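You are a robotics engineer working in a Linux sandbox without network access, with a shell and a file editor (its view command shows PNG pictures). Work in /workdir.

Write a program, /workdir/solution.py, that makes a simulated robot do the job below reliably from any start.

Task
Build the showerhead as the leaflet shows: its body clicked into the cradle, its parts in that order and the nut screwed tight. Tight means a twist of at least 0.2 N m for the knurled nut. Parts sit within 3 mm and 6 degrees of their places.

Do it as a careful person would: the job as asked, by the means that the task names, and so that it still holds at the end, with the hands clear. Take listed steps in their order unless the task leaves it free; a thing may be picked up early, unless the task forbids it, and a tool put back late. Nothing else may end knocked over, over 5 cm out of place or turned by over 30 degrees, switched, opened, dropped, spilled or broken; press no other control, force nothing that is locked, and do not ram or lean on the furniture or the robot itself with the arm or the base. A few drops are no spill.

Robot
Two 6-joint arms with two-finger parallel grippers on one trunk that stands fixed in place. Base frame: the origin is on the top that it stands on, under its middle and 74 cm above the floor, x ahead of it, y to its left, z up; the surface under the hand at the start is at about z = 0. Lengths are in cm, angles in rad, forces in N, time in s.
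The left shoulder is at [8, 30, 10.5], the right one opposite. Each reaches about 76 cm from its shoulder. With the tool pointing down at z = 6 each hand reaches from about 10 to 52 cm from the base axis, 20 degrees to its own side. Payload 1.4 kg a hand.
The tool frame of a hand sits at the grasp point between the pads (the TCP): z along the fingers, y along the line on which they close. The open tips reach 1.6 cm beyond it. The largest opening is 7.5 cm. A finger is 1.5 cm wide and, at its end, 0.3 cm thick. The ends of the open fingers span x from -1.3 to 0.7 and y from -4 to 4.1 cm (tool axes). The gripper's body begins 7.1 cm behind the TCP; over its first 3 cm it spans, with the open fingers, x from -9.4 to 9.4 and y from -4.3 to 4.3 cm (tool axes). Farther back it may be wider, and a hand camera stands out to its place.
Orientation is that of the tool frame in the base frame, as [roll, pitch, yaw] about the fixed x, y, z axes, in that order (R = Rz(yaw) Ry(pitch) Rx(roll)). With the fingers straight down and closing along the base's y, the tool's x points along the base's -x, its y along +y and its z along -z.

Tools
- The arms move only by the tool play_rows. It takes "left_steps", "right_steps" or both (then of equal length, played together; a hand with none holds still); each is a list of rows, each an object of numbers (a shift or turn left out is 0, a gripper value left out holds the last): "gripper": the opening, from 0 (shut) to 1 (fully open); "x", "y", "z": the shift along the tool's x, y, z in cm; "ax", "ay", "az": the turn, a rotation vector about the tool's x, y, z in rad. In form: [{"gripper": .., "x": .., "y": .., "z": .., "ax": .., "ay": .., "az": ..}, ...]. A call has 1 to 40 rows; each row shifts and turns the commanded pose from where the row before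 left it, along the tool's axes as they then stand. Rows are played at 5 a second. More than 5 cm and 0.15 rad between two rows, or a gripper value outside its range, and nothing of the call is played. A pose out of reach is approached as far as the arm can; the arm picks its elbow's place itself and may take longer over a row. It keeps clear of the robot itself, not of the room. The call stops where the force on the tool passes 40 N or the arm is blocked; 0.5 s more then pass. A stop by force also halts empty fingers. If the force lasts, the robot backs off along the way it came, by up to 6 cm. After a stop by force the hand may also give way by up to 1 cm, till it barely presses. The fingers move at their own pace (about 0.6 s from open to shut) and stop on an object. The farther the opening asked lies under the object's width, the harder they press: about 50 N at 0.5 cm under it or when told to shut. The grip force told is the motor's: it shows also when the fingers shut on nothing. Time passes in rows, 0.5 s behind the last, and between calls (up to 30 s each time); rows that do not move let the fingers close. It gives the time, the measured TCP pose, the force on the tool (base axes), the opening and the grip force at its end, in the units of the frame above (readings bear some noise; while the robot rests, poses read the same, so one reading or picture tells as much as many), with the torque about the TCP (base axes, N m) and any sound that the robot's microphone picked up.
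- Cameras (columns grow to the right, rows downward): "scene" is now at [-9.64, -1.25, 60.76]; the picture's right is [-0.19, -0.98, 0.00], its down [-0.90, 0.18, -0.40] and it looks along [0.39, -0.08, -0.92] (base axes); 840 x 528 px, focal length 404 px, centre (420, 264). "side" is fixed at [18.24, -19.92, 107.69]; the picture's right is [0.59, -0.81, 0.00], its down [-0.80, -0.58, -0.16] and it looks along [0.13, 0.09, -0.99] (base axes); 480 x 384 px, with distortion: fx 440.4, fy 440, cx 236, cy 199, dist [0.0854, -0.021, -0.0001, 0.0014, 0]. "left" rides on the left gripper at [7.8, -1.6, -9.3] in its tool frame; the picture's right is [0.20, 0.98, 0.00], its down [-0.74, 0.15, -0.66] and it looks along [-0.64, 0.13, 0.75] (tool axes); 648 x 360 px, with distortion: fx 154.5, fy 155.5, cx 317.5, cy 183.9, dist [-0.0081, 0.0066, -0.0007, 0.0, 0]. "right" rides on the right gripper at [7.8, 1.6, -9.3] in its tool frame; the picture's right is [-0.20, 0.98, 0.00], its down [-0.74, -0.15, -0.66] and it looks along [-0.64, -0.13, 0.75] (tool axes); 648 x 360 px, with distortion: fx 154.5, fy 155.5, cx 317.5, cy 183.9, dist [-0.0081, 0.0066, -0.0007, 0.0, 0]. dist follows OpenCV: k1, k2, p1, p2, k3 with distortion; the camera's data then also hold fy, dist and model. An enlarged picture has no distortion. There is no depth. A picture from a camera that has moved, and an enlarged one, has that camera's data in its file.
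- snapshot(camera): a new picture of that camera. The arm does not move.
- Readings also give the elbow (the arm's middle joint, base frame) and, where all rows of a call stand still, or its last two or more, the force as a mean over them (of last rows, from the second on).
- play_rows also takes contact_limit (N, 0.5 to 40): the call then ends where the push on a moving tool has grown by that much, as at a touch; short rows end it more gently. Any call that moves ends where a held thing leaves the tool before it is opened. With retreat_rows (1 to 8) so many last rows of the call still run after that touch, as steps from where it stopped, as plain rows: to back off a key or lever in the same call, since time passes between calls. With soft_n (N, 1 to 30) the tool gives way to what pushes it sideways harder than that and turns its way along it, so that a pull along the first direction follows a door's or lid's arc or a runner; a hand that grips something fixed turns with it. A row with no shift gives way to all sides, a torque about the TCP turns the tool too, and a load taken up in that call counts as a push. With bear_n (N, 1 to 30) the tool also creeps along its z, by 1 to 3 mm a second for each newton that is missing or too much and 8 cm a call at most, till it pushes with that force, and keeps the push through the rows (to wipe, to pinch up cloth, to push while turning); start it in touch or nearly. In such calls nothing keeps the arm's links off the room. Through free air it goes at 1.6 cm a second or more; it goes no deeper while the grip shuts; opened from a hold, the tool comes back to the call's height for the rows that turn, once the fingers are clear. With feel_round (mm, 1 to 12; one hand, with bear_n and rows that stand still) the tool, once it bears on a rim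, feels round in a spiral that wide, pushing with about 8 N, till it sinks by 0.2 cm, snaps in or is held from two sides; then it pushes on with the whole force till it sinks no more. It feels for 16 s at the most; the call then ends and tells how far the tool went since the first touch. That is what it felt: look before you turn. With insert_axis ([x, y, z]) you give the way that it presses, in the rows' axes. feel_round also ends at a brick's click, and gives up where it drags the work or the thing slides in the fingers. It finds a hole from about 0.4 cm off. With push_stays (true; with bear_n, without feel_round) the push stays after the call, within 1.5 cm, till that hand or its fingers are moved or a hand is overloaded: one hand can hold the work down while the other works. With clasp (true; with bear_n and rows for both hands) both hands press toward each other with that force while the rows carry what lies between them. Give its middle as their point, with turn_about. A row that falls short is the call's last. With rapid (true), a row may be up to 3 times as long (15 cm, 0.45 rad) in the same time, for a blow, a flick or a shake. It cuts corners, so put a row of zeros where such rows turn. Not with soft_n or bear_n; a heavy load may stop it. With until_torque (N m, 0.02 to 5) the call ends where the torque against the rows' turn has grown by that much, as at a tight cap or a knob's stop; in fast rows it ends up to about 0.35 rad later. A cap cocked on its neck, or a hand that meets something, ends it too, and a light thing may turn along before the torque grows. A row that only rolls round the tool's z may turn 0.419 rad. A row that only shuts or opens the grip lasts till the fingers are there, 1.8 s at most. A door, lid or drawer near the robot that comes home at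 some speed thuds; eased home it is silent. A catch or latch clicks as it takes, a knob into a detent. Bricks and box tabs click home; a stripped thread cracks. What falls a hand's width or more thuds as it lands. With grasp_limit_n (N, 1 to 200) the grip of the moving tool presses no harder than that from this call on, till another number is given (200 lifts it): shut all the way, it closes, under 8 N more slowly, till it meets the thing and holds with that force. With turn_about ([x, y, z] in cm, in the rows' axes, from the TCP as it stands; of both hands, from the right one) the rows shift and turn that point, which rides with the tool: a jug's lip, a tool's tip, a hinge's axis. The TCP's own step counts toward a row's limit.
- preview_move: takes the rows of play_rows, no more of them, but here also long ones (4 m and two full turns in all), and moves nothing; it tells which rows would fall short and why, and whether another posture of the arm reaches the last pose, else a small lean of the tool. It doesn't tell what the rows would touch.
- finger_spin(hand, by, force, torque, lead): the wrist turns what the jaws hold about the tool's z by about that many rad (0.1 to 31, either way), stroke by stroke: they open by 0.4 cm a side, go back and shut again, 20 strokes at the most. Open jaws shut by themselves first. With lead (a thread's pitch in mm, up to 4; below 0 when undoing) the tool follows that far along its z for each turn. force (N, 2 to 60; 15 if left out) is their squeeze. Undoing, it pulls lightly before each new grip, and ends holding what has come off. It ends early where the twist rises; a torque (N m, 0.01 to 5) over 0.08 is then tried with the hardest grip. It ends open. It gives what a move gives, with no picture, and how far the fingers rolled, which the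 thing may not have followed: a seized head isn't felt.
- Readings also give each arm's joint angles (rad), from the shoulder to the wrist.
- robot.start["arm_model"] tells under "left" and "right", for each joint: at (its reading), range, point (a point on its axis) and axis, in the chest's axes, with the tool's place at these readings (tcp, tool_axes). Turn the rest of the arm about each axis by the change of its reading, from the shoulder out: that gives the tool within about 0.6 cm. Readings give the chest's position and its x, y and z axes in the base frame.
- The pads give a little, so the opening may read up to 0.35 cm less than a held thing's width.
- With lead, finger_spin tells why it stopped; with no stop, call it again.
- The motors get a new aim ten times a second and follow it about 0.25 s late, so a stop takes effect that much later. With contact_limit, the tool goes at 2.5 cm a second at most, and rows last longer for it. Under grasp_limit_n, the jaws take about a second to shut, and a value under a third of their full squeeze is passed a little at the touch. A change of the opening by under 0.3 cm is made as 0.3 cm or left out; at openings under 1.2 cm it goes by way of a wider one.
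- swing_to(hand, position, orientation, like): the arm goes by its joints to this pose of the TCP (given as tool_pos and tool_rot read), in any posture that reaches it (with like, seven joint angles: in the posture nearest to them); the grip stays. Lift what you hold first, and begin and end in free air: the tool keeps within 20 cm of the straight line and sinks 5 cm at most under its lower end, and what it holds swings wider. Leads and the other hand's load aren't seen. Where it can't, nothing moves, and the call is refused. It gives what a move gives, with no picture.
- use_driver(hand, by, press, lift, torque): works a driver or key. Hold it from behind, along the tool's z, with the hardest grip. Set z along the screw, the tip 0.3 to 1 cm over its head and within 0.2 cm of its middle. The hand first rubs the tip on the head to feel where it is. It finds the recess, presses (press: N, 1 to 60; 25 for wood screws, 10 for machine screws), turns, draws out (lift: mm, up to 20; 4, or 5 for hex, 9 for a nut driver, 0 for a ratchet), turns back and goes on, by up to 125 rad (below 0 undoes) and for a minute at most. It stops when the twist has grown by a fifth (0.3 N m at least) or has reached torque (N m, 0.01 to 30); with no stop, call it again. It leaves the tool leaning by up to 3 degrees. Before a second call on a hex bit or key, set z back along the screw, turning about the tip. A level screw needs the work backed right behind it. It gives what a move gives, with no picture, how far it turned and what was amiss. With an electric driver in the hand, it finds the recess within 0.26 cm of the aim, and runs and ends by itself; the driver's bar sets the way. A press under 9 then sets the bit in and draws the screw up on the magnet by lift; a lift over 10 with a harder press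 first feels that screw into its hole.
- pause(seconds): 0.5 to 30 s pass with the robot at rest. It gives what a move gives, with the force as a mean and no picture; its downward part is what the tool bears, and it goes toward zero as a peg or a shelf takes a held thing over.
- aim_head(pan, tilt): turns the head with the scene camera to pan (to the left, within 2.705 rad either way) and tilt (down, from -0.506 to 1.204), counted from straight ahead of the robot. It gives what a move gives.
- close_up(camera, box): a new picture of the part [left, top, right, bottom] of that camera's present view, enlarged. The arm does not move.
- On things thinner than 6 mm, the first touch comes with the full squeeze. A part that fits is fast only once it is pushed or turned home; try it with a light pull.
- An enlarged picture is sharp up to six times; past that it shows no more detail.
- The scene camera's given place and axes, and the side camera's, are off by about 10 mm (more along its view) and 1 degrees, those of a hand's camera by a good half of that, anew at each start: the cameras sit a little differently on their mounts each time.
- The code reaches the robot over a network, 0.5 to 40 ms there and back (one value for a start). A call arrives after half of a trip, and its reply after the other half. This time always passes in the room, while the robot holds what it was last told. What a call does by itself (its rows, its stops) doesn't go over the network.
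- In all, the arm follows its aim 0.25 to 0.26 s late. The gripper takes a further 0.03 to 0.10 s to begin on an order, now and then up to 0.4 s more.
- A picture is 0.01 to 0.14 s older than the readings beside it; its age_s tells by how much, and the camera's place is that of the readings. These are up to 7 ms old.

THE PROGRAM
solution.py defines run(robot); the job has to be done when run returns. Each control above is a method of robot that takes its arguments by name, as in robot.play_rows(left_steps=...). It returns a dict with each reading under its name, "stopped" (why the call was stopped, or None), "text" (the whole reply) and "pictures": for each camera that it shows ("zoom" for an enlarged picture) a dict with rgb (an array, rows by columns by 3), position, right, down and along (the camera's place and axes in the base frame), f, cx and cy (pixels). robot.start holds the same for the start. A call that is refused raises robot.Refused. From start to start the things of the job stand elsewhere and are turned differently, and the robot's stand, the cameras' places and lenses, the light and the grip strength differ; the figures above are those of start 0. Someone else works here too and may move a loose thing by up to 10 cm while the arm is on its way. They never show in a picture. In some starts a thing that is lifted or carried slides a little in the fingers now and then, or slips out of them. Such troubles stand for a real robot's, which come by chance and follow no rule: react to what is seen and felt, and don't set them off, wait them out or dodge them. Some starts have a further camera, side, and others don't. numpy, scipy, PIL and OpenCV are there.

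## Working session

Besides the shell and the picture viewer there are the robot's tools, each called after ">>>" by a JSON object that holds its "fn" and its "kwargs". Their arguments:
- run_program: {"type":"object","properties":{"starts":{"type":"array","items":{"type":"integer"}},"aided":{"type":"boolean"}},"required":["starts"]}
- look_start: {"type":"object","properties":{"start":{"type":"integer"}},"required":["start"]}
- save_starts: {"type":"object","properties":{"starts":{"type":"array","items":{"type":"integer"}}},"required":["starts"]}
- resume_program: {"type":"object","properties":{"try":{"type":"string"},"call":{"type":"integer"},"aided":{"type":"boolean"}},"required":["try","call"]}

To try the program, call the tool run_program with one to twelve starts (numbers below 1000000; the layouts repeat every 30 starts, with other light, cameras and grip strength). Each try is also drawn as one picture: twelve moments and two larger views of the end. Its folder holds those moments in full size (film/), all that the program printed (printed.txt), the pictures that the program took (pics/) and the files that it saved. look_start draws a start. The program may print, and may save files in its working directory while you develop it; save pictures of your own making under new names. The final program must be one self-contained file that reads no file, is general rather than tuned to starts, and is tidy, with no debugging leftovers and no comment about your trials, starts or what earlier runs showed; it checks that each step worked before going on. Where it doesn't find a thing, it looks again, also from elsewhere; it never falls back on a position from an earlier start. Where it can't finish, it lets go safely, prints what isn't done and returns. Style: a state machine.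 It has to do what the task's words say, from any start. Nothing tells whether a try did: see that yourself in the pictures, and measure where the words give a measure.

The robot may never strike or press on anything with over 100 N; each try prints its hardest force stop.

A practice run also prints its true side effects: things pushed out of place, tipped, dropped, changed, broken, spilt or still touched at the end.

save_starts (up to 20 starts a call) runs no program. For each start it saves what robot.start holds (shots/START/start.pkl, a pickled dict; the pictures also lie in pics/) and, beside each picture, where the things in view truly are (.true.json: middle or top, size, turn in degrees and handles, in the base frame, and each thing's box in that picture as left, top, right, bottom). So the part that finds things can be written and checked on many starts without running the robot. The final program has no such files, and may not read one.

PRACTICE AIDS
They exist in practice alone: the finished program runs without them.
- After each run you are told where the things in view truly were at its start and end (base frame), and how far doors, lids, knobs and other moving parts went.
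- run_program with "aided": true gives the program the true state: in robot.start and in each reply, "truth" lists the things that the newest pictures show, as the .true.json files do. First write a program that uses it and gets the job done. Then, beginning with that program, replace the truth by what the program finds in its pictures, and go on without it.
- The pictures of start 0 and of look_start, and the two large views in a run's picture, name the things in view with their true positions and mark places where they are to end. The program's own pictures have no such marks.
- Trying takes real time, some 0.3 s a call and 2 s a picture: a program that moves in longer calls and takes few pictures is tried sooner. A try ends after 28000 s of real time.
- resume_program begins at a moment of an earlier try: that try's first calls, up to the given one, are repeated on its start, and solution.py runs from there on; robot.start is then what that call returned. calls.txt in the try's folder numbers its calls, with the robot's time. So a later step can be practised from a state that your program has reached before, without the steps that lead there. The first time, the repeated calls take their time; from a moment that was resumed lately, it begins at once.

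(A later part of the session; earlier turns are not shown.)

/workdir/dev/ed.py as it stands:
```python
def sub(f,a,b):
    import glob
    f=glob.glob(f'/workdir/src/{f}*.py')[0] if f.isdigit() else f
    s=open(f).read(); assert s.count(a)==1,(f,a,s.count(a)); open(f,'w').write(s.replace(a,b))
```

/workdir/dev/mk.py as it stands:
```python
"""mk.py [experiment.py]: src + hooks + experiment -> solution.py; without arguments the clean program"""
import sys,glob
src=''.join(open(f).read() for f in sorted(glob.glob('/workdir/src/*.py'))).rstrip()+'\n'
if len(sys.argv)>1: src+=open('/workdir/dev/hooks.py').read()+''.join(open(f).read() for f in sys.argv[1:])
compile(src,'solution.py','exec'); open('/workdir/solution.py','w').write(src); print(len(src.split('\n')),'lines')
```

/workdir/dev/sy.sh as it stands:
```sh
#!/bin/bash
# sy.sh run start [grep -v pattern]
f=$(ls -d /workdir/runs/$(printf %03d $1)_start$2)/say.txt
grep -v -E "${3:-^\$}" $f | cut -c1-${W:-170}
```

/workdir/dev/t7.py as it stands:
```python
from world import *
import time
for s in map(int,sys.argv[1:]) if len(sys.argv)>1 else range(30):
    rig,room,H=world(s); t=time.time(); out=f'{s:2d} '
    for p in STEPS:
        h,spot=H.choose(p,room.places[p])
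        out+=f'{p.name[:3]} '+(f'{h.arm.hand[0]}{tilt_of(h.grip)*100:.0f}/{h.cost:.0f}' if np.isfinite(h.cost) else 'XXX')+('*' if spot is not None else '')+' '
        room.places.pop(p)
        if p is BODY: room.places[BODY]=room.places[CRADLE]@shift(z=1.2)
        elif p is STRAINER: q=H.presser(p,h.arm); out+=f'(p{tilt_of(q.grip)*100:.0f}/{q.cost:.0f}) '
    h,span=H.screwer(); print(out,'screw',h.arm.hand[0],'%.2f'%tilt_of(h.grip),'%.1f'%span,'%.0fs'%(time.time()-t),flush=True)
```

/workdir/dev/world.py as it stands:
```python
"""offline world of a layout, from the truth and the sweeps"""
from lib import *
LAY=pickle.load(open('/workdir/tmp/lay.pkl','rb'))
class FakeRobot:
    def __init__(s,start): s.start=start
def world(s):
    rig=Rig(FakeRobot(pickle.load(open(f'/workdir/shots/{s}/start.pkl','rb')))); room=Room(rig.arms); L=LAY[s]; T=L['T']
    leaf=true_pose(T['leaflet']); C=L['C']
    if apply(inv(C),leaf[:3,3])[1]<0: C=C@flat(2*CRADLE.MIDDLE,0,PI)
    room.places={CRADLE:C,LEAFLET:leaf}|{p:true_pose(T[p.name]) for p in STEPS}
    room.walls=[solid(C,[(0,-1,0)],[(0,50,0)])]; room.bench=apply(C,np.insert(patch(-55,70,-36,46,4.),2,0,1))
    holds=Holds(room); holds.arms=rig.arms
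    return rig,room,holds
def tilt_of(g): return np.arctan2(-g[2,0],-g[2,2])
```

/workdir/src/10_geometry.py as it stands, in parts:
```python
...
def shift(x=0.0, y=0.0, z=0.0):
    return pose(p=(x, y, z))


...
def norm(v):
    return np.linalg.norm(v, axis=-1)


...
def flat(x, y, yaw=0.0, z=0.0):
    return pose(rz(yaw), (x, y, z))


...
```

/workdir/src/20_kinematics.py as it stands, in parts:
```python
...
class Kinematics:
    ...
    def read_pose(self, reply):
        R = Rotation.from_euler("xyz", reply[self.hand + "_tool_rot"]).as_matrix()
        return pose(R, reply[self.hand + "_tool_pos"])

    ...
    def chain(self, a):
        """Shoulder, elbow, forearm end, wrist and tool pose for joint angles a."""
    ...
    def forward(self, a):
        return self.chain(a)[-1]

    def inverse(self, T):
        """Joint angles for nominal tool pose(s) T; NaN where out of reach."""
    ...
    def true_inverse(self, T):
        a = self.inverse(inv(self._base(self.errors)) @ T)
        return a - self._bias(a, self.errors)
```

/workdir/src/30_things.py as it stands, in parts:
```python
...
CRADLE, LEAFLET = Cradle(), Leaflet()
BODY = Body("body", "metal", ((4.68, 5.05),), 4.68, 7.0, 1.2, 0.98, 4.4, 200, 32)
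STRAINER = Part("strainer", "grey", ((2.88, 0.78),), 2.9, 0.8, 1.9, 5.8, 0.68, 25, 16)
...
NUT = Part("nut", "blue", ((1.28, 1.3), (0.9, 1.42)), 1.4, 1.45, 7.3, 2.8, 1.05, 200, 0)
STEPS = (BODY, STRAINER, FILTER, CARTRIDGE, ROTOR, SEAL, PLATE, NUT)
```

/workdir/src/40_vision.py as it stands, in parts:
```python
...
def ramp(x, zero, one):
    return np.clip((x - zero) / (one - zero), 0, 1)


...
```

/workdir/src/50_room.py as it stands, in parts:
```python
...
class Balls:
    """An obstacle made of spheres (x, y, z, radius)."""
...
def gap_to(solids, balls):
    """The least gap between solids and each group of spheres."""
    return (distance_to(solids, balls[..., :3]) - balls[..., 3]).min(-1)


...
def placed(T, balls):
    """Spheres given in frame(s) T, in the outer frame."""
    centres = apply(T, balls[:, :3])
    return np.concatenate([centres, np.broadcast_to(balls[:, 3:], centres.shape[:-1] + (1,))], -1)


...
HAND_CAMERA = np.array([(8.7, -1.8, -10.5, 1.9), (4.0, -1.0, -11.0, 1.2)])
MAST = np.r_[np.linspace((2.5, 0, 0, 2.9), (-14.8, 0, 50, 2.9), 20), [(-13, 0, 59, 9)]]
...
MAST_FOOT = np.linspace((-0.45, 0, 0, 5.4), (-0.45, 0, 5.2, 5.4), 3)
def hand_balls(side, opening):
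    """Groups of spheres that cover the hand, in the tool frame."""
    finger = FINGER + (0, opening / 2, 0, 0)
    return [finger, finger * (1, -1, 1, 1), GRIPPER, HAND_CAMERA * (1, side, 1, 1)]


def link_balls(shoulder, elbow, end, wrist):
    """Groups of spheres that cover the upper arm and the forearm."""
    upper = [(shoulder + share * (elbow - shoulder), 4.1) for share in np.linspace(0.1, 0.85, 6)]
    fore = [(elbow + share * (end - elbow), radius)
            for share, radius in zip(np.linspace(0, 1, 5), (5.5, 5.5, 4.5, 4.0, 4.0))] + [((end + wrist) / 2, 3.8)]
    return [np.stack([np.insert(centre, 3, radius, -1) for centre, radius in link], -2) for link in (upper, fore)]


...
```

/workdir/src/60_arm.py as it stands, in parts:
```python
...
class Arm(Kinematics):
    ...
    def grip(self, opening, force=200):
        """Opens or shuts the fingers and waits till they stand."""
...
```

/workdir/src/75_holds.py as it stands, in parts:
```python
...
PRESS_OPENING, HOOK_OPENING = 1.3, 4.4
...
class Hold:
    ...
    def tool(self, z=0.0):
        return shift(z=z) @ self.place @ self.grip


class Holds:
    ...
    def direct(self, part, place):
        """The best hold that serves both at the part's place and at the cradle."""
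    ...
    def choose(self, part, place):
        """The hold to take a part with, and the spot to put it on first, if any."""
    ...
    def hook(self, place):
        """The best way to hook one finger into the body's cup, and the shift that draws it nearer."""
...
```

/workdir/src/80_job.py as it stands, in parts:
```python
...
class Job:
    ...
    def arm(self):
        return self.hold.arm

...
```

```bash
cd /workdir/dev; cat > self3.py <<'E'
from world import *
from scipy.optimize import minimize
D=pickle.load(open('/workdir/tmp/self.pkl','rb')); rig,room,H=world(1); arm=rig.arms[0]
A=np.array([d[0] for d in D]); bad=np.array([d[2] for d in D])
L=pickle.load(open('../runs/028_start1/log.pkl','rb')); extra=np.array([arm.inverse(arm.read_pose(L[i][2])) for i in (194,212,230)])
A=np.r_[A,extra]; bad=np.r_[bad,[True]*3]
hand=placed(arm.forward(A),np.concatenate(hand_balls(1,7.5))); sh,el,en,wr,T=arm.chain(A); up,fore=link_balls(sh,el,en,wr); allb=np.concatenate([hand,fore,up[:,2:]],1)
def seg(a,b,B):
    a,b=np.broadcast_to(a,(len(B),3))[:,None],np.broadcast_to(b,(len(B),3))[:,None]; t=np.clip(((B[...,:3]-a)*(b-a)).sum(-1)/np.maximum(((b-a)**2).sum(-1),1e-9),0,1); return (norm(B[...,:3]-a-t[...,None]*(b-a))-B[...,3]).min(1)
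mast=gap_to([Balls(np.r_[MAST,MAST_FOOT])],allb)
def F(x): return np.c_[seg(np.r_[6,30,x[1]],np.r_[6,30,x[2]],hand)-x[0],seg(sh,el,hand)-x[3],mast]
def cost(x):
    d=F(x).min(1); return (np.logaddexp(0,4*d[bad]).sum()*3+np.logaddexp(0,-4*d[~bad]).sum())
for x in ([9.2,3,3,4.1],minimize(cost,[8,0,6,4.8],method='Powell').x):
    d=F(x); m=d.min(1); print(np.array(x),cost(x),'extra',d[-3:].ravel())
    for j in range(3):
        s=d.argmin(1)==j; print(j,s.sum(),'refused but clear by',np.sort(m[s&bad])[-8:],'allowed but in by',np.sort(m[s&~bad])[:8])
E
python self3.py
```

```text
[9.2 3.  3.  4.1] 626.0927500582594 extra [1.38 1.97 5.1  1.51 1.96 5.26 1.34 1.97 5.06]
0 644 refused but clear by [1.4  1.51 1.51 1.72 1.86 1.92 2.08 2.23] allowed but in by [-1.97 -1.67 -1.66 -1.63 -1.32 -1.27 -0.91 -0.83]
1 218 refused but clear by [-0.5  -0.5  -0.47 -0.39 -0.34 -0.27 -0.14  0.48] allowed but in by [-0.75 -0.36 -0.29 -0.03  0.04  0.06  0.07  0.08]
2 641 refused but clear by [0.1  0.14 0.14 0.16 0.19 0.33 0.35 1.16] allowed but in by [-1.18 -1.09 -1.02 -0.97 -0.93 -0.89 -0.82 -0.8 ]
[9.06 5.76 5.76 4.11] 541.4314978232591 extra [-0.24  1.96  5.1  -0.15  1.95  5.26 -0.26  1.96  5.06]
0 741 refused but clear by [0.78 0.83 1.01 1.4  1.47 1.71 1.8  1.94] allowed but in by [-2.85 -2.42 -1.88 -1.8  -1.79 -1.66 -1.48 -1.4 ]
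1 133 refused but clear by [-1.   -0.88 -0.71 -0.51 -0.48 -0.27 -0.15  0.47] allowed but in by [-0.76 -0.37 -0.3  -0.04  0.03  0.07  0.13  0.22]
2 629 refused but clear by [0.1  0.14 0.14 0.16 0.19 0.33 0.35 1.16] allowed but in by [-1.18 -1.09 -1.02 -0.97 -0.93 -0.89 -0.82 -0.8 ]
```

```bash
cd /workdir/dev; cat >> self3.py <<'E'
print('---')
other=np.minimum(seg(sh,el,hand)-4.1,mast); keep=(other>.3)|~bad
Tk=T[keep]; b=bad[keep]; print(keep.sum(),b.sum())
def G(x):
    pts=np.array([(x[2],x[3],x[4],x[5]),(x[6],0,x[7],x[8]),(x[9],0,x[10],x[11]),(x[12],0,x[13],x[14])]); B=placed(Tk,pts)
    z=np.clip(B[...,2],x[0],x[1]); return np.hypot(norm(B[...,:2]-(6,30)),B[...,2]-z)-B[...,3]
def c2(x):
    d=G(x).min(1); return np.logaddexp(0,5*d[b]).sum()*2+np.logaddexp(0,-5*d[~b]).sum()+1e-2*((x-x0)**2).sum()
x0=np.array([0,8, 8,-1.6,-10,9., 0,0,8, -4,-7,11, -4,-15,10])
r=minimize(c2,x0,method='Powell'); r=minimize(c2,r.x,method='Nelder-Mead',options=dict(maxfev=8000,adaptive=True)); print(r.x,r.fun); d=G(r.x); m=d.min(1); print(d[-3:])
for j in range(4):
    s=d.argmin(1)==j; print(j,s.sum(),(s&b).sum(),'refused but clear by',np.sort(m[s&b])[-6:],'allowed but in by',np.sort(m[s&~b])[:6])
import collections; print(collections.Counter(re.sub(r'[-\d.]+','',d[-1])[:150] if isinstance(d[-1],str) else len(d) for d in D).most_common(5))
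E
sed -i '1a import re' self3.py; python self3.py | sed -n '/---/,$p'
```

```text
---
1070 78
[  2.82   2.82  28.82  -9.88  -3.75   4.55  -2.19  -5.82  16.39  -4.    -7.    11.    -4.   -15.    10.  ] 408.9500012108647
[[19.9  -0.65  6.62 11.33]
 [19.78 -0.49  6.79 11.54]
 [19.8  -0.55  6.71 11.37]]
0 109 1 refused but clear by [-0.69] allowed but in by [0.62 0.68 1.14 1.56 1.58 1.61]
1 961 77 refused but clear by [1.14 1.18 1.28 1.38 5.29 5.42] allowed but in by [-2.79 -2.59 -2.52 -2.43 -2.23 -1.78]
2 0 0 refused but clear by [] allowed but in by []
3 0 0 refused but clear by [] allowed but in by []
[(3, 1500)]
```

```bash
cd /workdir; python - <<'E'
import sys; sys.path.insert(0,'dev')
from ed import sub
sub('60','3.0, 9.8]])','3.0, 9.2]])')
sub('75','''        costs = (0.15 / np.clip(spare, 0.07, 0.5) + 0.6 / np.clip(gaps + 0.2, 0.2, 2) + wrist + 3 * tilt ** 2
                 + 1.5 * ramp(sight, 1.5, 0.5))
''','''        base = gap_to([Balls(arm.base_ball)], placed(tools[..., 0, :, :], HAND_CAMERA * (1, arm.side, 1, 1)))
        costs = (0.15 / np.clip(spare, 0.07, 0.5) + 0.6 / np.clip(gaps + 0.2, 0.2, 2) + wrist + 3 * tilt ** 2
                 + 1.5 * ramp(sight, 1.5, 0.5) + 2 * ramp(base, 4.0, 0.5))
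''')
sub('75','''        for arm, tilt, side, veer in itertools.product(self.arms, (0.6, 0.75, 0.87, 1.0), (-1, 1), np.linspace(-0.6, 0.6, 5)):
''','''        for arm, tilt, side, veer, length in itertools.product(
                self.arms, (0.6, 0.75, 0.87, 1.0), (-1, 1), np.linspace(-0.6, 0.6, 5), (17, 23)):
''')
sub('75','(-17.0, 0, 0)','(-length, 0, 0)')
sub('75','''            cost = self.costs(arm, (frames @ grip)[None], HOOK_OPENING, STEPS)[0] + abs(veer) + 3 * ramp(gap, 4, 0)
''','''            cost = (self.costs(arm, (frames @ grip)[None], HOOK_OPENING, STEPS)[0] + abs(veer) + 3 * ramp(gap, 4, 0)
                    + 2 * ramp(norm((frames[-1, :3, 3] - arm.origin)[:2]), 56, 64))
''')
E
cd dev; python - <<'E'
from world import *
for s in (13,26):
    rig,room,H=world(s); h,pull=H.hook(room.places[BODY]); print(s,h.arm.hand,h.cost,pull,h.arm.true_inverse(h.tool()),h.arm.true_inverse(h.tool(3)),np.arccos(-h.grip[2,2]))
    for yaw in (0,40,-40,80,-80):
        P=flat(*(room.places[BODY][:2,3]+pull[:2]*.9),np.radians(yaw)); room2=room.places[BODY]; room.places[BODY]=P; d=H.direct(BODY,P); room.places[BODY]=room2; print('  ',yaw,'%.1f'%d.cost,tilt_of(d.grip).round(2),end='')
    print()
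for s,p in ((1,STRAINER),(3,NUT)):
    rig,room,H=world(s); room.places[BODY]=room.places[CRADLE]@shift(z=1.2); h,_=H.choose(p,room.places[p]); print(h.arm.hand,h.cost,h.arm.true_inverse(h.tool()),tilt_of(h.grip),gap_to([Balls(h.arm.base_ball)],placed(h.tool(),np.concatenate(hand_balls(h.arm.side,7.5)))))
E
python t7.py 0 1 3 14 16 19 28 29
```

```text
13 right 3.6434935168240816 [-20.31 -10.79   0.  ] [ 0.11  1.06 -0.65 -1.29  0.06 -1.52] [ 0.11  1.04 -0.73 -1.19  0.06 -1.52] 0.87
   0 4.2 0.6   40 4.7 0.6   -40 3.8 0.6   80 5.0 0.6   -80 3.8 0.6
26 right 4.000636005560803 [-19.48 -12.23   0.  ] [ 0.18  1.18 -0.88 -1.17  0.06 -1.52] [ 0.18  1.18 -1.   -1.06  0.06 -1.52] 0.87
   0 4.3 0.6   40 4.7 0.6   -40 3.8 0.6   80 5.2 0.6   -80 3.8 0.6
right 2.967372210747497 [ 1.55  0.53  0.02 -1.    0.06  0.13] 0.45 22.56217078113706
right 5.297794554618564 [ 0.59 -0.24  0.93 -0.54  0.05 -0.3 ] -0.15 -0.03102610337893258
 0 bod r30/2 str l15/2 (p15/2) fil r15/2 car r30/2 rot r15/2 sea r15/2 pla l15/2 nut l15/2  screw r -0.00 2.9 1s
 1 bod r30/2 str r45/3 (p30/2) fil l30/2 car l15/2 rot l15/2 sea l15/3 pla l15/2 nut l30/2  screw l -0.00 2.9 1s
 3 bod r15/2 str l15/3 (p30/2) fil r15/2 car r15/2 rot r30/2 sea r15/2 pla r15/2 nut r-15/5  screw r -0.00 2.9 1s
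14 bod r15/2 str r15/2 (p15/2) fil r15/2 car r30/2 rot r-15/4 sea r30/2 pla r15/2 nut r15/2  screw r -0.00 2.9 1s
16 bod r-30/4 str r30/2 (p15/2) fil r-15/4 car r15/2 rot r15/2 sea r30/2 pla r30/2 nut r15/2  screw r -0.00 2.9 1s
19 bod r15/2 str l15/2 (p30/2) fil r15/2 car r15/2 rot l15/2 sea r15/2 pla r15/2 nut l30/2  screw r 0.15 2.9 1s
28 bod r30/2 str r15/2 (p30/2) fil r15/2 car l15/2 rot r15/2 sea l15/2 pla l30/2 nut r15/2  screw r -0.00 2.9 1s
29 bod r-0/2 str l30/2 (p30/2) fil r15/2 car r15/2 rot r30/2 sea l30/2 pla r15/2 nut r15/2  screw r -0.00 2.9 1s
```

```bash
cd /workdir; python dev/mk.py dev/x2.py
```

```text
1988 lines
```

>>> {"fn": "run_program", "kwargs": {"starts": [0,2,3,5,7,8,13,14,16,21,24,26], "aided": true}}

```text
start 0: the program ran to its end; ended at 173 s after 136 calls; force stops 0; side effects: none; picture: runs/029_start0/film.png
truly, at the start (base frame, cm): mesh strainer middle [6.7, 13.9, 0.4], turned -21.0 degrees; pleated filter middle [14.6, -16.9, 0.5], turned 162.0 degrees; bead cartridge middle [45.4, -5.6, 0.5], turned 143.0 degrees; spray rotor middle [-8.8, -6.6, 0.4], turned -126.0 degrees; spindle seal middle [13.3, 5.4, 0.4], turned 75.0 degrees; spray plate middle [40.0, 7.5, 0.8], turned 65.0 degrees; showerhead body middle [49.1, -35.4, 3.5], turned -100.0 degrees; knurled nut middle [32.3, 13.0, 0.7], turned -42.0 degrees; showerhead leaflet middle [56.0, 17.1, 13.3], turned -44.0 degrees
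truly, at the end (base frame, cm): mesh strainer middle [6.7, 13.9, 0.4], turned -21.0 degrees; pleated filter middle [14.6, -16.9, 0.5], turned 162.0 degrees; bead cartridge middle [45.4, -5.6, 0.5], turned 143.0 degrees; spray rotor middle [-8.8, -6.6, 0.4], turned -126.0 degrees; spindle seal middle [13.3, 5.4, 0.4], turned 75.0 degrees; spray plate middle [40.0, 7.5, 0.8], turned 65.0 degrees; showerhead body middle [49.1, -35.4, 3.5], turned -100.0 degrees; knurled nut middle [32.3, 13.0, 0.7], turned -42.0 degrees
body, calibrate: the left arm finds no clear way
body, calibrate: the left arm finds no clear way
body, calibrate: the left arm finds no clear way
body, calibrate: the left arm finds no clear way
body, calibrate: the left arm finds no clear way
body, calibrate: the left arm finds no clear way
body, calibrate: the left arm finds no clear way
body, calibrate: the left arm finds no clear way
not done: body, strainer, filter, cartridge, rotor, seal, plate, nut

start 2: the program ran to its end; ended at 1080 s after 819 calls; force stops 0; side effects: none; picture: runs/029_start2/film.png
truly, at the start (base frame, cm): mesh strainer middle [28.1, 12.9, 0.4], turned -67.0 degrees; pleated filter middle [43.1, 5.0, 0.5], turned 30.0 degrees; bead cartridge middle [45.2, -3.8, 0.5], turned -8.0 degrees; spray rotor middle [20.1, 23.6, 0.4], turned -4.0 degrees; spindle seal middle [19.4, 16.2, 0.4], turned -2.0 degrees; spray plate middle [14.5, -16.0, 0.8], turned 54.0 degrees; showerhead body middle [35.3, -38.2, 3.5], turned -8.0 degrees; knurled nut middle [44.8, -15.6, 0.7], turned -46.0 degrees; showerhead leaflet middle [64.8, -16.4, 13.3], turned -88.0 degrees
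truly, at the end (base frame, cm): mesh strainer middle [31.0, -12.0, 2.3], turned -105.0 degrees; pleated filter middle [31.0, -12.0, 3.2], turned 19.0 degrees; bead cartridge middle [31.0, -12.0, 4.2], turned 15.0 degrees; spray rotor middle [31.1, -12.0, 5.1], turned -94.0 degrees; spindle seal middle [31.0, -12.0, 5.9], turned -42.0 degrees; spray plate middle [30.9, -12.0, 6.5], turned 77.0 degrees; showerhead body middle [30.9, -19.6, 4.7], turned -90.0 degrees; knurled nut middle [31.0, -12.0, 8.0], turned -21.0 degrees
the showerhead is built

start 3: the program ran to its end; ended at 1533 s after 1503 calls; force stops 0; side effects: none; picture: runs/029_start3/film.png
truly, at the start (base frame, cm): mesh strainer middle [20.0, 25.2, 0.4], turned 119.0 degrees; pleated filter middle [43.3, -13.3, 0.5], turned 13.0 degrees; bead cartridge middle [12.7, 2.9, 0.5], turned -149.0 degrees; spray rotor middle [38.7, 6.7, 0.4], turned -124.0 degrees; spindle seal middle [30.5, 6.3, 0.4], turned -78.0 degrees; spray plate middle [41.0, -23.6, 0.8], turned -175.0 degrees; showerhead body middle [22.8, -41.4, 3.5], turned 125.0 degrees; knurled nut middle [13.6, -22.3, 0.7], turned 50.0 degrees; showerhead leaflet middle [62.2, -21.8, 13.3], turned -89.0 degrees
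truly, at the end (base frame, cm): mesh strainer middle [26.0, -7.0, 2.3], turned 28.0 degrees; pleated filter middle [26.0, -7.0, 3.2], turned 35.0 degrees; bead cartridge middle [26.0, -7.0, 4.2], turned 177.0 degrees; spray rotor middle [26.0, -7.1, 5.1], turned -157.0 degrees; spindle seal middle [26.0, -7.0, 5.9], turned -90.0 degrees; spray plate middle [26.0, -7.1, 6.5], turned -141.0 degrees; showerhead body middle [26.0, -14.6, 4.7], turned -90.0 degrees; knurled nut middle [25.6, -10.1, 7.4], turned -151.0 degrees
nut, screw: the nut is not on the spindle
nut, locate: it is not in sight
nut, locate: it is not in sight
nut, locate: it is not in sight
nut, locate: it is not in sight
nut, locate: it is not in sight
nut, locate: it is not in sight
nut, locate: it is not in sight
not done: nut

start 5: the program ran to its end; ended at 1103 s after 835 calls; force stops 0; side effects: none; picture: runs/029_start5/film.png
truly, at the start (base frame, cm): mesh strainer middle [24.8, 9.9, 0.4], turned 3.0 degrees; pleated filter middle [49.6, -0.5, 0.5], turned 127.0 degrees; bead cartridge middle [13.3, 21.2, 0.5], turned -176.0 degrees; spray rotor middle [29.9, 23.2, 0.4], turned -35.0 degrees; spindle seal middle [34.0, 6.2, 0.4], turned -80.0 degrees; spray plate middle [14.9, -6.1, 0.8], turned 23.0 degrees; showerhead body middle [33.6, -58.2, 3.5], turned -26.0 degrees; knurled nut middle [36.5, -36.5, 0.7], turned -95.0 degrees; showerhead leaflet middle [67.3, -24.7, 13.3], turned -94.0 degrees
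truly, at the end (base frame, cm): mesh strainer middle [31.0, -12.0, 2.3], turned -30.0 degrees; pleated filter middle [31.0, -11.9, 3.2], turned 93.0 degrees; bead cartridge middle [30.9, -12.0, 4.2], turned 83.0 degrees; spray rotor middle [31.0, -12.0, 5.1], turned -92.0 degrees; spindle seal middle [31.0, -12.0, 5.9], turned -100.0 degrees; spray plate middle [30.9, -12.0, 6.5], turned -11.0 degrees; showerhead body middle [31.0, -19.6, 4.7], turned -90.0 degrees; knurled nut middle [31.0, -12.0, 8.0], turned -21.0 degrees
the showerhead is built

start 7: the program ran to its end; ended at 1091 s after 816 calls; force stops 0; side effects: none; picture: runs/029_start7/film.png
truly, at the start (base frame, cm): mesh strainer middle [18.0, 15.2, 0.4], turned -164.0 degrees; pleated filter middle [17.6, 6.2, 0.5], turned -3.0 degrees; bead cartridge middle [50.5, 22.6, 0.5], turned 173.0 degrees; spray rotor middle [16.1, -13.7, 0.4], turned 153.0 degrees; spindle seal middle [28.5, 34.7, 0.4], turned -60.0 degrees; spray plate middle [43.4, -10.0, 0.8], turned 121.0 degrees; showerhead body middle [27.9, -41.9, 3.5], turned 55.0 degrees; knurled nut middle [38.3, 7.3, 0.7], turned -170.0 degrees; showerhead leaflet middle [61.2, -14.5, 13.3], turned -92.0 degrees
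truly, at the end (base frame, cm): mesh strainer middle [31.0, -1.9, 2.3], turned 151.0 degrees; pleated filter middle [31.0, -1.9, 3.2], turned 28.0 degrees; bead cartridge middle [31.0, -1.9, 4.2], turned 128.0 degrees; spray rotor middle [31.0, -2.0, 5.1], turned 176.0 degrees; spindle seal middle [31.0, -2.0, 6.0], turned -131.0 degrees; spray plate middle [31.0, -2.0, 6.5], turned 132.0 degrees; showerhead body middle [30.9, -9.6, 4.7], turned -90.0 degrees; knurled nut middle [31.0, -2.0, 8.0], turned 149.0 degrees
the showerhead is built

start 8: the program ran to its end; ended at 1127 s after 883 calls; force stops 0; side effects: none; picture: runs/029_start8/film.png
truly, at the start (base frame, cm): mesh strainer middle [16.2, 15.0, 0.4], turned 60.0 degrees; pleated filter middle [18.8, -14.9, 0.5], turned 151.0 degrees; bead cartridge middle [12.2, -7.3, 0.5], turned -77.0 degrees; spray rotor middle [24.5, 8.8, 0.4], turned -163.0 degrees; spindle seal middle [34.5, -1.6, 0.4], turned -178.0 degrees; spray plate middle [31.4, -30.4, 0.8], turned -137.0 degrees; showerhead body middle [52.1, -46.2, 3.5], turned 38.0 degrees; knurled nut middle [58.8, -29.7, 0.7], turned -94.0 degrees; showerhead leaflet middle [60.7, 0.7, 13.3], turned -56.0 degrees
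truly, at the end (base frame, cm): mesh strainer middle [37.5, -14.8, 2.3], turned 4.0 degrees; pleated filter middle [37.4, -14.9, 3.2], turned 151.0 degrees; bead cartridge middle [37.5, -14.8, 4.2], turned -122.0 degrees; spray rotor middle [37.5, -14.8, 5.1], turned 152.0 degrees; spindle seal middle [37.4, -14.9, 5.9], turned 157.0 degrees; spray plate middle [37.4, -14.8, 6.5], turned -113.0 degrees; showerhead body middle [42.9, -20.2, 4.7], turned -45.0 degrees; knurled nut middle [37.5, -14.8, 8.0], turned -55.0 degrees
body, seat: the right arm finds no clear way
body, seat: the right arm finds no clear way
the showerhead is built

start 13: the program ran to its end; ended at 715 s after 580 calls; force stops 0; side effects: none; picture: runs/029_start13/film.png
truly, at the start (base frame, cm): mesh strainer middle [18.4, -10.4, 0.4], turned 3.0 degrees; pleated filter middle [34.6, -30.0, 0.5], turned 70.0 degrees; bead cartridge middle [17.0, 13.3, 0.5], turned 168.0 degrees; spray rotor middle [51.2, -22.8, 0.4], turned 162.0 degrees; spindle seal middle [25.4, -11.1, 0.4], turned 158.0 degrees; spray plate middle [36.0, 1.8, 0.8], turned 168.0 degrees; showerhead body middle [78.7, -23.8, 3.5], turned -88.0 degrees; knurled nut middle [53.9, 2.7, 0.7], turned 42.0 degrees; showerhead leaflet middle [58.4, 28.0, 13.3], turned 1.0 degrees
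truly, at the end (base frame, cm): mesh strainer middle [41.9, -9.0, 2.3], turned -8.0 degrees; pleated filter middle [41.9, -9.0, 3.2], turned 104.0 degrees; bead cartridge middle [42.0, -9.0, 4.2], turned 126.0 degrees; spray rotor middle [42.0, -9.0, 5.1], turned 139.0 degrees; spindle seal middle [40.9, -9.0, 6.4], turned 107.0 degrees; spray plate middle [36.0, 1.8, 0.8], turned 168.0 degrees; showerhead body middle [49.6, -9.0, 4.7], turned 0.0 degrees; knurled nut middle [53.9, 2.7, 0.7], turned 42.0 degrees; showerhead leaflet middle [58.4, 28.0, 13.3], turned 1.0 degrees
body, pick: stopped in row 11 (right hand): the held thing left the tool; the commanded pose is now the measured one
seal, thread: a pose is out of the right arm's reach
seal, recover: a pose is out of the right arm's reach
seal, recover: a pose is out of the right arm's reach
seal, recover: a pose is out of the right arm's reach
seal, recover: a pose is out of the right arm's reach
seal, recover: a pose is out of the right arm's reach
seal, recover: a pose is out of the right arm's reach
seal, recover: a pose is out of the right arm's reach
seal, recover: a pose is out of the right arm's reach
not done: seal, plate, nut

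start 14: the program ran to its end; ended at 1310 s after 1714 calls; force stops 0; side effects: none; picture: runs/029_start14/film.png
truly, at the start (base frame, cm): mesh strainer middle [9.4, 7.4, 0.4], turned 166.0 degrees; pleated filter middle [9.2, -7.2, 0.5], turned -59.0 degrees; bead cartridge middle [19.8, 16.5, 0.5], turned -141.0 degrees; spray rotor middle [18.3, -28.3, 0.4], turned -38.0 degrees; spindle seal middle [50.6, -22.2, 0.4], turned -148.0 degrees; spray plate middle [50.7, -36.3, 0.8], turned 177.0 degrees; showerhead body middle [26.2, -44.3, 3.5], turned 170.0 degrees; knurled nut middle [42.7, -9.2, 0.7], turned 73.0 degrees; showerhead leaflet middle [65.0, -8.4, 13.3], turned -91.0 degrees
truly, at the end (base frame, cm): mesh strainer middle [31.0, -12.0, 2.3], turned 121.0 degrees; pleated filter middle [31.0, -12.0, 3.2], turned -36.0 degrees; bead cartridge middle [31.0, -12.0, 4.2], turned -175.0 degrees; spray rotor middle [31.0, -12.0, 5.1], turned 41.0 degrees; spindle seal middle [29.7, -12.6, 6.1], turned -104.0 degrees; spray plate middle [50.7, -36.3, 0.8], turned 177.0 degrees; showerhead body middle [31.0, -19.6, 4.7], turned -90.0 degrees; knurled nut middle [42.7, -9.2, 0.7], turned 73.0 degrees
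filter, pick: the right arm fell short
filter, pick: the right arm fell short
seal, press: its top is -0.5 cm off its place
seal, locate: it is not in sight
seal, locate: it is not in sight
seal, locate: it is not in sight
seal, locate: it is not in sight
seal, locate: it is not in sight
seal, locate: it is not in sight
seal, locate: it is not in sight
not done: seal, plate, nut

start 16: the program ran to its end; ended at 866 s after 1281 calls; force stops 0; side effects: none; picture: runs/029_start16/film.png
truly, at the start (base frame, cm): mesh strainer middle [33.2, 8.1, 0.4], turned 131.0 degrees; pleated filter middle [1.9, -17.4, 0.5], turned 16.0 degrees; bead cartridge middle [31.6, -28.8, 0.5], turned 132.0 degrees; spray rotor middle [17.3, -19.2, 0.4], turned -67.0 degrees; spindle seal middle [22.3, 15.4, 0.4], turned 29.0 degrees; spray plate middle [46.9, -3.7, 0.8], turned -6.0 degrees; showerhead body middle [57.0, -37.4, 3.5], turned 44.0 degrees; knurled nut middle [29.2, 1.3, 0.7], turned -174.0 degrees; showerhead leaflet middle [56.3, 13.0, 13.3], turned -46.0 degrees
truly, at the end (base frame, cm): mesh strainer middle [33.2, 8.1, 0.4], turned 131.0 degrees; pleated filter middle [1.9, -17.4, 0.5], turned 16.0 degrees; bead cartridge middle [31.6, -28.8, 0.5], turned 132.0 degrees; spindle seal middle [22.3, 15.4, 0.4], turned 29.0 degrees; spray plate middle [46.9, -3.7, 0.8], turned -6.0 degrees; showerhead body middle [57.0, -37.4, 3.5], turned 44.0 degrees; knurled nut middle [29.2, 1.3, 0.7], turned -174.0 degrees
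body, calibrate: the left arm finds no clear way
body, calibrate: the left arm finds no clear way
body, calibrate: the left arm finds no clear way
body, calibrate: the left arm finds no clear way
body, calibrate: the left arm finds no clear way
body, calibrate: the left arm finds no clear way
body, calibrate: the left arm finds no clear way
body, calibrate: the left arm finds no clear way
not done: body, strainer, filter, cartridge, rotor, seal, plate, nut

start 21: the program ran to its end; ended at 1215 s after 951 calls; force stops 0; side effects: none; picture: runs/029_start21/film.png
truly, at the start (base frame, cm): mesh strainer middle [38.4, 45.0, 0.4], turned 1.0 degrees; pleated filter middle [60.4, 31.0, 0.5], turned 53.0 degrees; bead cartridge middle [59.7, 49.5, 0.5], turned 126.0 degrees; spray rotor middle [40.1, 30.6, 0.4], turned -84.0 degrees; spindle seal middle [46.8, 38.6, 0.4], turned -160.0 degrees; spray plate middle [27.3, 24.7, 0.8], turned 55.0 degrees; showerhead body middle [12.8, 5.0, 3.5], turned 128.0 degrees; knurled nut middle [49.9, 12.0, 0.7], turned 51.0 degrees; showerhead leaflet middle [52.3, -13.2, 13.3], turned -114.0 degrees
truly, at the end (base frame, cm): mesh strainer middle [41.7, 19.1, 2.3], turned -32.0 degrees; pleated filter middle [41.7, 19.1, 3.2], turned 27.0 degrees; bead cartridge middle [41.7, 19.1, 4.2], turned 115.0 degrees; spray rotor middle [41.7, 19.1, 5.1], turned -129.0 degrees; spindle seal middle [41.7, 19.1, 6.0], turned -155.0 degrees; spray plate middle [41.7, 19.1, 6.5], turned 69.0 degrees; showerhead body middle [36.4, 13.7, 4.7], turned -135.0 degrees; knurled nut middle [41.7, 19.1, 8.0], turned 85.0 degrees; showerhead leaflet middle [52.3, -13.2, 13.3], turned -114.0 degrees
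filter, press: its top is +2.6 cm off its place
filter, press: its top is +1.9 cm off its place
the showerhead is built

start 24: the program ran to its end; ended at 151 s after 132 calls; force stops 0; side effects: none; picture: runs/029_start24/film.png
truly, at the start (base frame, cm): mesh strainer middle [25.5, 11.9, 0.4], turned -96.0 degrees; pleated filter middle [29.0, -23.4, 0.5], turned -85.0 degrees; bead cartridge middle [15.2, 3.4, 0.5], turned -147.0 degrees; spray rotor middle [8.5, -9.1, 0.4], turned -91.0 degrees; spindle seal middle [22.8, -16.8, 0.4], turned -98.0 degrees; spray plate middle [46.5, -6.2, 0.8], turned -142.0 degrees; showerhead body middle [67.9, -42.4, 3.5], turned -12.0 degrees; knurled nut middle [52.2, -16.4, 0.7], turned 49.0 degrees; showerhead leaflet middle [58.7, 8.3, 13.3], turned -46.0 degrees
truly, at the end (base frame, cm): mesh strainer middle [25.5, 11.9, 0.4], turned -96.0 degrees; pleated filter middle [29.0, -23.4, 0.5], turned -85.0 degrees; bead cartridge middle [15.2, 3.4, 0.5], turned -147.0 degrees; spray rotor middle [8.5, -9.1, 0.4], turned -91.0 degrees; spindle seal middle [22.8, -16.8, 0.4], turned -98.0 degrees; spray plate middle [46.5, -6.2, 0.8], turned -142.0 degrees; showerhead body middle [67.9, -42.4, 3.5], turned -12.0 degrees; knurled nut middle [52.2, -16.4, 0.7], turned 49.0 degrees; showerhead leaflet middle [58.7, 8.3, 13.3], turned -46.0 degrees
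body, calibrate: the left arm finds no clear way
body, calibrate: the left arm finds no clear way
body, calibrate: the left arm finds no clear way
body, calibrate: the left arm finds no clear way
body, calibrate: the left arm finds no clear way
body, calibrate: the left arm finds no clear way
body, calibrate: the left arm finds no clear way
body, calibrate: the left arm finds no clear way
not done: body, strainer, filter, cartridge, rotor, seal, plate, nut

start 26: the program ran to its end; ended at 869 s after 1752 calls; force stops 0; side effects: none; picture: runs/029_start26/film.png
truly, at the start (base frame, cm): mesh strainer middle [22.6, -25.0, 0.4], turned -113.0 degrees; pleated filter middle [53.6, -26.4, 0.5], turned -72.0 degrees; bead cartridge middle [13.0, -2.4, 0.5], turned 3.0 degrees; spray rotor middle [23.2, -5.0, 0.4], turned -40.0 degrees; spindle seal middle [40.4, 11.6, 0.4], turned 96.0 degrees; spray plate middle [52.4, 6.0, 0.8], turned -141.0 degrees; showerhead body middle [75.2, -3.9, 3.5], turned 119.0 degrees; knurled nut middle [39.5, -23.2, 0.7], turned 135.0 degrees; showerhead leaflet middle [55.9, 24.6, 13.3], turned -1.0 degrees
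truly, at the end (base frame, cm): mesh strainer middle [22.6, -25.0, 0.4], turned -113.0 degrees; pleated filter middle [53.6, -26.4, 0.5], turned -72.0 degrees; bead cartridge middle [13.0, -2.4, 0.5], turned 3.0 degrees; spray rotor middle [23.2, -5.0, 0.4], turned -40.0 degrees; spindle seal middle [40.4, 11.6, 0.4], turned 96.0 degrees; spray plate middle [52.4, 6.0, 0.8], turned -141.0 degrees; showerhead body middle [75.2, -3.9, 3.5], turned 119.0 degrees; knurled nut middle [39.5, -23.2, 0.7], turned 135.0 degrees; showerhead leaflet middle [55.9, 24.6, 13.3], turned -1.0 degrees
body, calibrate: the left arm finds no clear way
body, calibrate: the left arm finds no clear way
body, calibrate: the left arm finds no clear way
body, calibrate: the left arm finds no clear way
body, calibrate: the left arm finds no clear way
body, calibrate: the left arm finds no clear way
body, calibrate: the left arm finds no clear way
body, calibrate: the left arm finds no clear way
not done: body, strainer, filter, cartridge, rotor, seal, plate, nut
```

```bash
cd /workdir; ls runs | grep 029 | tr '\n' ' '; echo; for s in 2 5 7; do tail -n 1 runs/029_start$s/say.txt; done; echo ---13; W=150 dev/sy.sh 29 13 'examine scene|sight|mesh|aside|LOCATE|CHOOSE' | sed -n '/FETCH/,/DONE body/p;/PICK seal/,/RECOVER/p'; echo ---14;  W=150 dev/sy.sh 29 14 'examine scene|sight|mesh|aside|LOCATE|CHOOSE' | sed -n '/PICK seal/,/RECOVER/p'
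```

```text
029_start0 029_start13 029_start14 029_start16 029_start2 029_start21 029_start24 029_start26 029_start3 029_start5 029_start7 029_start8 
[819 1080] wall 3066 cpu 24
[835 1103] wall 3073 cpu 24
[816 1091] wall 2877 cpu 24
---13
[138 192] == FETCH body
[138 192]   hold right cost 3.8 tilt 0.00 [ 0.09  1.11 -0.93 -1.02  0.1  -1.49]
[139 194]   route right [(71, -29, 11), (73, -18, 6)]
[142 200]   examine right body 0.79 [ 78.76 -16.31   0.15] err [ 0.32 -0.1   0.15] yaw -0.9
[148 218]   route right [(50, -42, 12), (26, -62, 14)]
[155 225]   handle scene 0.82 [ 57.28 -25.27   0.02] err [0.27 0.03 0.02] yaw -0.2
[155 225]   hold right cost 3.5 tilt 0.45 [ 0.05  0.83 -0.82 -0.38  0.23  0.46]
[155 225] == PICK body
[158 230]   examine right body 0.92 [ 57.28 -25.47  -0.  ] err [ 0.27 -0.16 -0.  ] yaw -0.2
[159 230]   handle right 0.73 [ 57.28 -25.47  -0.  ] err [ 0.27 -0.16 -0.  ] yaw -1.1
[165 237]   examine right body 0.79 [ 57.21 -25.31   0.01] err [ 0.2  -0.01  0.01] yaw -0.2
[170 242]   grip [0.98 0.98 0.47 0.98] w 0.9 in tool [2.11 0.04 5.25] lean 0.6 [ 57.23 -25.24  -0.03] err [ 0.22  0.06 -0.03] yaw -0.1
[172 246] !! SETBACK stopped in row 11 (right hand): the held thing left the tool; the commanded pose is now the measured one
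[172 246] == RECOVER body
[181 256]   handle scene 0.89 [ 56.3  -28.04   0.02] err [ 0.18 -0.11  0.02] yaw 0.2
[181 256]   hold right cost 3.6 tilt 0.45 [-0.01  0.79 -0.76 -0.36  0.31  0.64]
[181 256] == PICK body
[184 262]   examine right body 0.91 [ 56.41 -28.2    0.03] err [ 0.29 -0.27  0.03] yaw 0.2
[185 262]   handle right 0.72 [ 56.41 -28.2    0.03] err [ 0.29 -0.27  0.03] yaw -0.4
[189 266]   examine right body 0.79 [ 56.29 -28.07   0.01] err [ 0.17 -0.14  0.01] yaw 0.2
[194 272]   settle left [-0.1   0.09 -0.14] 0.005
[197 275]   grip [0.91 0.92 0.48 0.91] w 0.9 in tool [1.98 0.01 5.14] lean 0.5 [ 56.25 -27.86   0.06] err [ 0.24 -0.06  0.16] yaw 1.3
[199 278]   grip [0.88 0.9  0.5  0.52] w 0.9 in tool [1.96 0.01 5.14] lean 2.0 [ 55.47 -28.13   4.72] err [ 0.16 -0.13  0.92] yaw 1.1 tilt 2
[199 278] == SEAT body
[199 278]   route right [(49, -17, 12), (42, -10, 11)]
[202 281]   grip [0.88 0.92 0.68 0.92] w 0.9 in tool [ 1.98 -0.01  5.09] lean 3.1 [41.55 -9.67  4.57] err [ 0.14 -0.1   0.97] yaw 3.6 tilt 4
[203 281]   trueup 0.75 [0.03 0.08 0.02]
[213 292]   grip [0.9  0.92 0.41 0.92] w 0.9 in tool [ 1.96 -0.01  5.09] lean 0.3 [42.17 -8.95  4.6 ] err [0.26 0.02 0.1 ] yaw 3.9
[214 292]   trueup 0.92 [0.04 0.04 0.02]
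[215 292]   grip [0.92 0.9  0.45 0.9 ] w 0.9 in tool [ 1.97 -0.01  5.08] lean 0.3 [42.17 -8.95  4.61] err [0.25 0.02 0.11] yaw 3.8
[216 292]   trueup 0.92 [0.04 0.03 0.02]
[218 298]   bear 4 h 1.24 xy [-0.11 -0.12] F [-1.4, -1.8, 6.2] 
[219 301]   bear 8 h 1.15 xy [-0.16 -0.18] F [0.3, 0.0, 12.7] 
[220 303]   bear 12 h 1.08 xy [-0.17 -0.22] F [0.9, 0.2, 16.4] 
[221 305]   bear 16 h 1.03 xy [-0.22 -0.3 ] F [1.0, -0.4, 19.5] 
[222 307]   bear 20 h 0.71 xy [-0.46 -0.44] F [1.2, 0.7, 23.4] ['heard: snap']
[227 313]   DONE body [42.17 -9.02  1.2 ] err [ 0.17 -0.02  0.  ] yaw -0.0
[511 636] == PICK seal
[512 638]   route right [(35, -10, 10), (26, -12, 5)]
[515 641]   examine right seal 0.97 [ 25.84 -11.    -0.2 ] err [ 0.44  0.1  -0.2 ]
[521 648]   examine right seal 0.96 [ 25.87 -11.05  -0.23] err [ 0.47  0.05 -0.23]
[526 654]   settle left [-0.23 -0.09  0.2 ] 0.029
[528 656]   grip [0.73 0.82 0.84 0.84] w 1.57 in tool [0.22 0.02 2.07] lean 0.0 [ 25.92 -11.    -0.21] err [ 0.42  0.2  -0.21]
[530 658]   grip [0.72 0.81 0.83 0.83] w 1.57 in tool [0.21 0.02 2.07] lean 0.6 [ 25.75 -11.11   3.52] err [ 0.35  0.19 -0.18] tilt 1
[530 658] == THREAD seal
[530 658]   route right [(41, -9, 12), (42, -10, 12)]
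[533 663]   grip [0.74 0.81 0.83 0.88] w 1.57 in tool [ 0.05 -0.04  2.3 ] lean 1.8 [42.26 -8.99  9.81] err [ 0.66  0.11 -0.39] tilt 1
[534 663]   trueup 0.88 [-0.    0.07 -0.03]
[540 669]   grip [0.81 0.93 0.9  1.  ] w 1.57 in tool [-0.02 -0.08  2.41] lean 0.3 [42.3  -8.99  8.45] err [ 0.7   0.11 -0.45] tilt 2
[541 669]   trueup 0.91 [-0.02 -0.01 -0.02]
[550 678]   grip [0.84 0.93 0.93 0.98] w 1.57 in tool [-0.25 -0.14  2.72] lean 4.7 [42.48 -8.93  8.23] err [ 1.08  0.17 -0.67] tilt 2
[551 678]   trueup 0.89 [ 0.01 -0.02 -0.02]
[557 685]   grip [0.58 0.98 0.95 0.95] w 1.57 in tool [-0.07 -0.1   2.39] lean 7.8 [41.89 -9.2   7.6 ] err [ 0.69  0.1  -0.5 ] tilt 4
[560 690] !! SETBACK a pose is out of the right arm's reach
[560 690] == RECOVER seal
---14
[497 572] == PICK seal
[498 573]   route right [(33, -11, 11), (51, -22, 6)]
[501 577]   examine right seal 0.00 [ 51.14 -21.06  -0.05] err [ 0.24 -4.46 -0.05]
[503 577]   examine right seal 0.96 [ 51.47 -16.9   -0.02] err [ 0.47 -0.5  -0.02]
[503 577]   hold right cost 2.2 tilt 0.30 [ 0.29  0.65 -0.39 -0.6  -0.05 -0.27]
[503 577] == PICK seal
[506 579]   examine right seal 0.78 [ 51.61 -15.03  -0.04] err [ 0.41 -0.43 -0.04]
[510 583]   examine right seal 0.94 [ 51.63 -14.81   0.03] err [ 0.43 -0.21  0.03]
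[515 589]   settle left [ 0.22 -0.    0.09] 0.006
[517 591]   grip [0.7  0.77 0.77 0.83] w 1.55 in tool [ 0.36 -0.05  2.15] lean 3.9 [ 51.95 -14.64  -0.21] err [ 0.85 -0.24 -0.21]
[519 594]   grip [0.71 0.85 0.81 1.  ] w 1.51 in tool [-0.07 -0.18  2.74] lean 5.7 [ 52.04 -14.76   3.65] err [ 1.34 -0.36 -0.55] tilt 4
[519 594] == THREAD seal
[519 594]   route right [(44, -10, 11), (30, -11, 13)]
[522 597]   grip [0.98 0.98 0.98 0.98] w 1.51 in tool [-0.08 -0.18  2.75] lean 1.5 [ 30.72 -12.71   9.83] err [ 1.02  0.19 -0.67] tilt 11
[523 597]   trueup 0.96 [-0.11  0.14  0.04]
[528 602]   grip [1.   0.98 0.97 0.98] w 1.51 in tool [-0.08 -0.18  2.76] lean 0.5 [ 31.33 -12.01   8.5 ] err [ 1.03  0.19 -0.7 ] tilt 9
[529 602]   trueup 0.99 [-0.06  0.08  0.05]
[535 608]   grip [1.   1.   1.   0.98] w 1.51 in tool [-0.09 -0.19  2.77] lean 1.0 [ 31.3  -12.05   8.57] err [ 1.    0.15 -0.83] tilt 9
[536 608]   trueup 0.97 [ 0.01  0.02 -0.02]
[546 619]   grip [0.9  0.9  0.92 0.9 ] w 1.51 in tool [-0.1  -0.19  2.78] lean 0.1 [ 31.04 -12.26   7.31] err [ 1.04  0.14 -0.79] tilt 10
[550 626] == PRESS seal
[550 626]   hold right cost 2.1 tilt 0.15 [ 0.64  0.17  0.28 -0.65  0.06  0.14]
[553 628]   trueup 0.95 [-0.11  0.17 -0.  ]
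[559 636]   bear 4 h 5.81 xy [-0.4   0.05] F [-0.6, 0.1, 3.1] 
[561 640] !! SETBACK its top is -0.5 cm off its place
[561 640] == RECOVER seal
```

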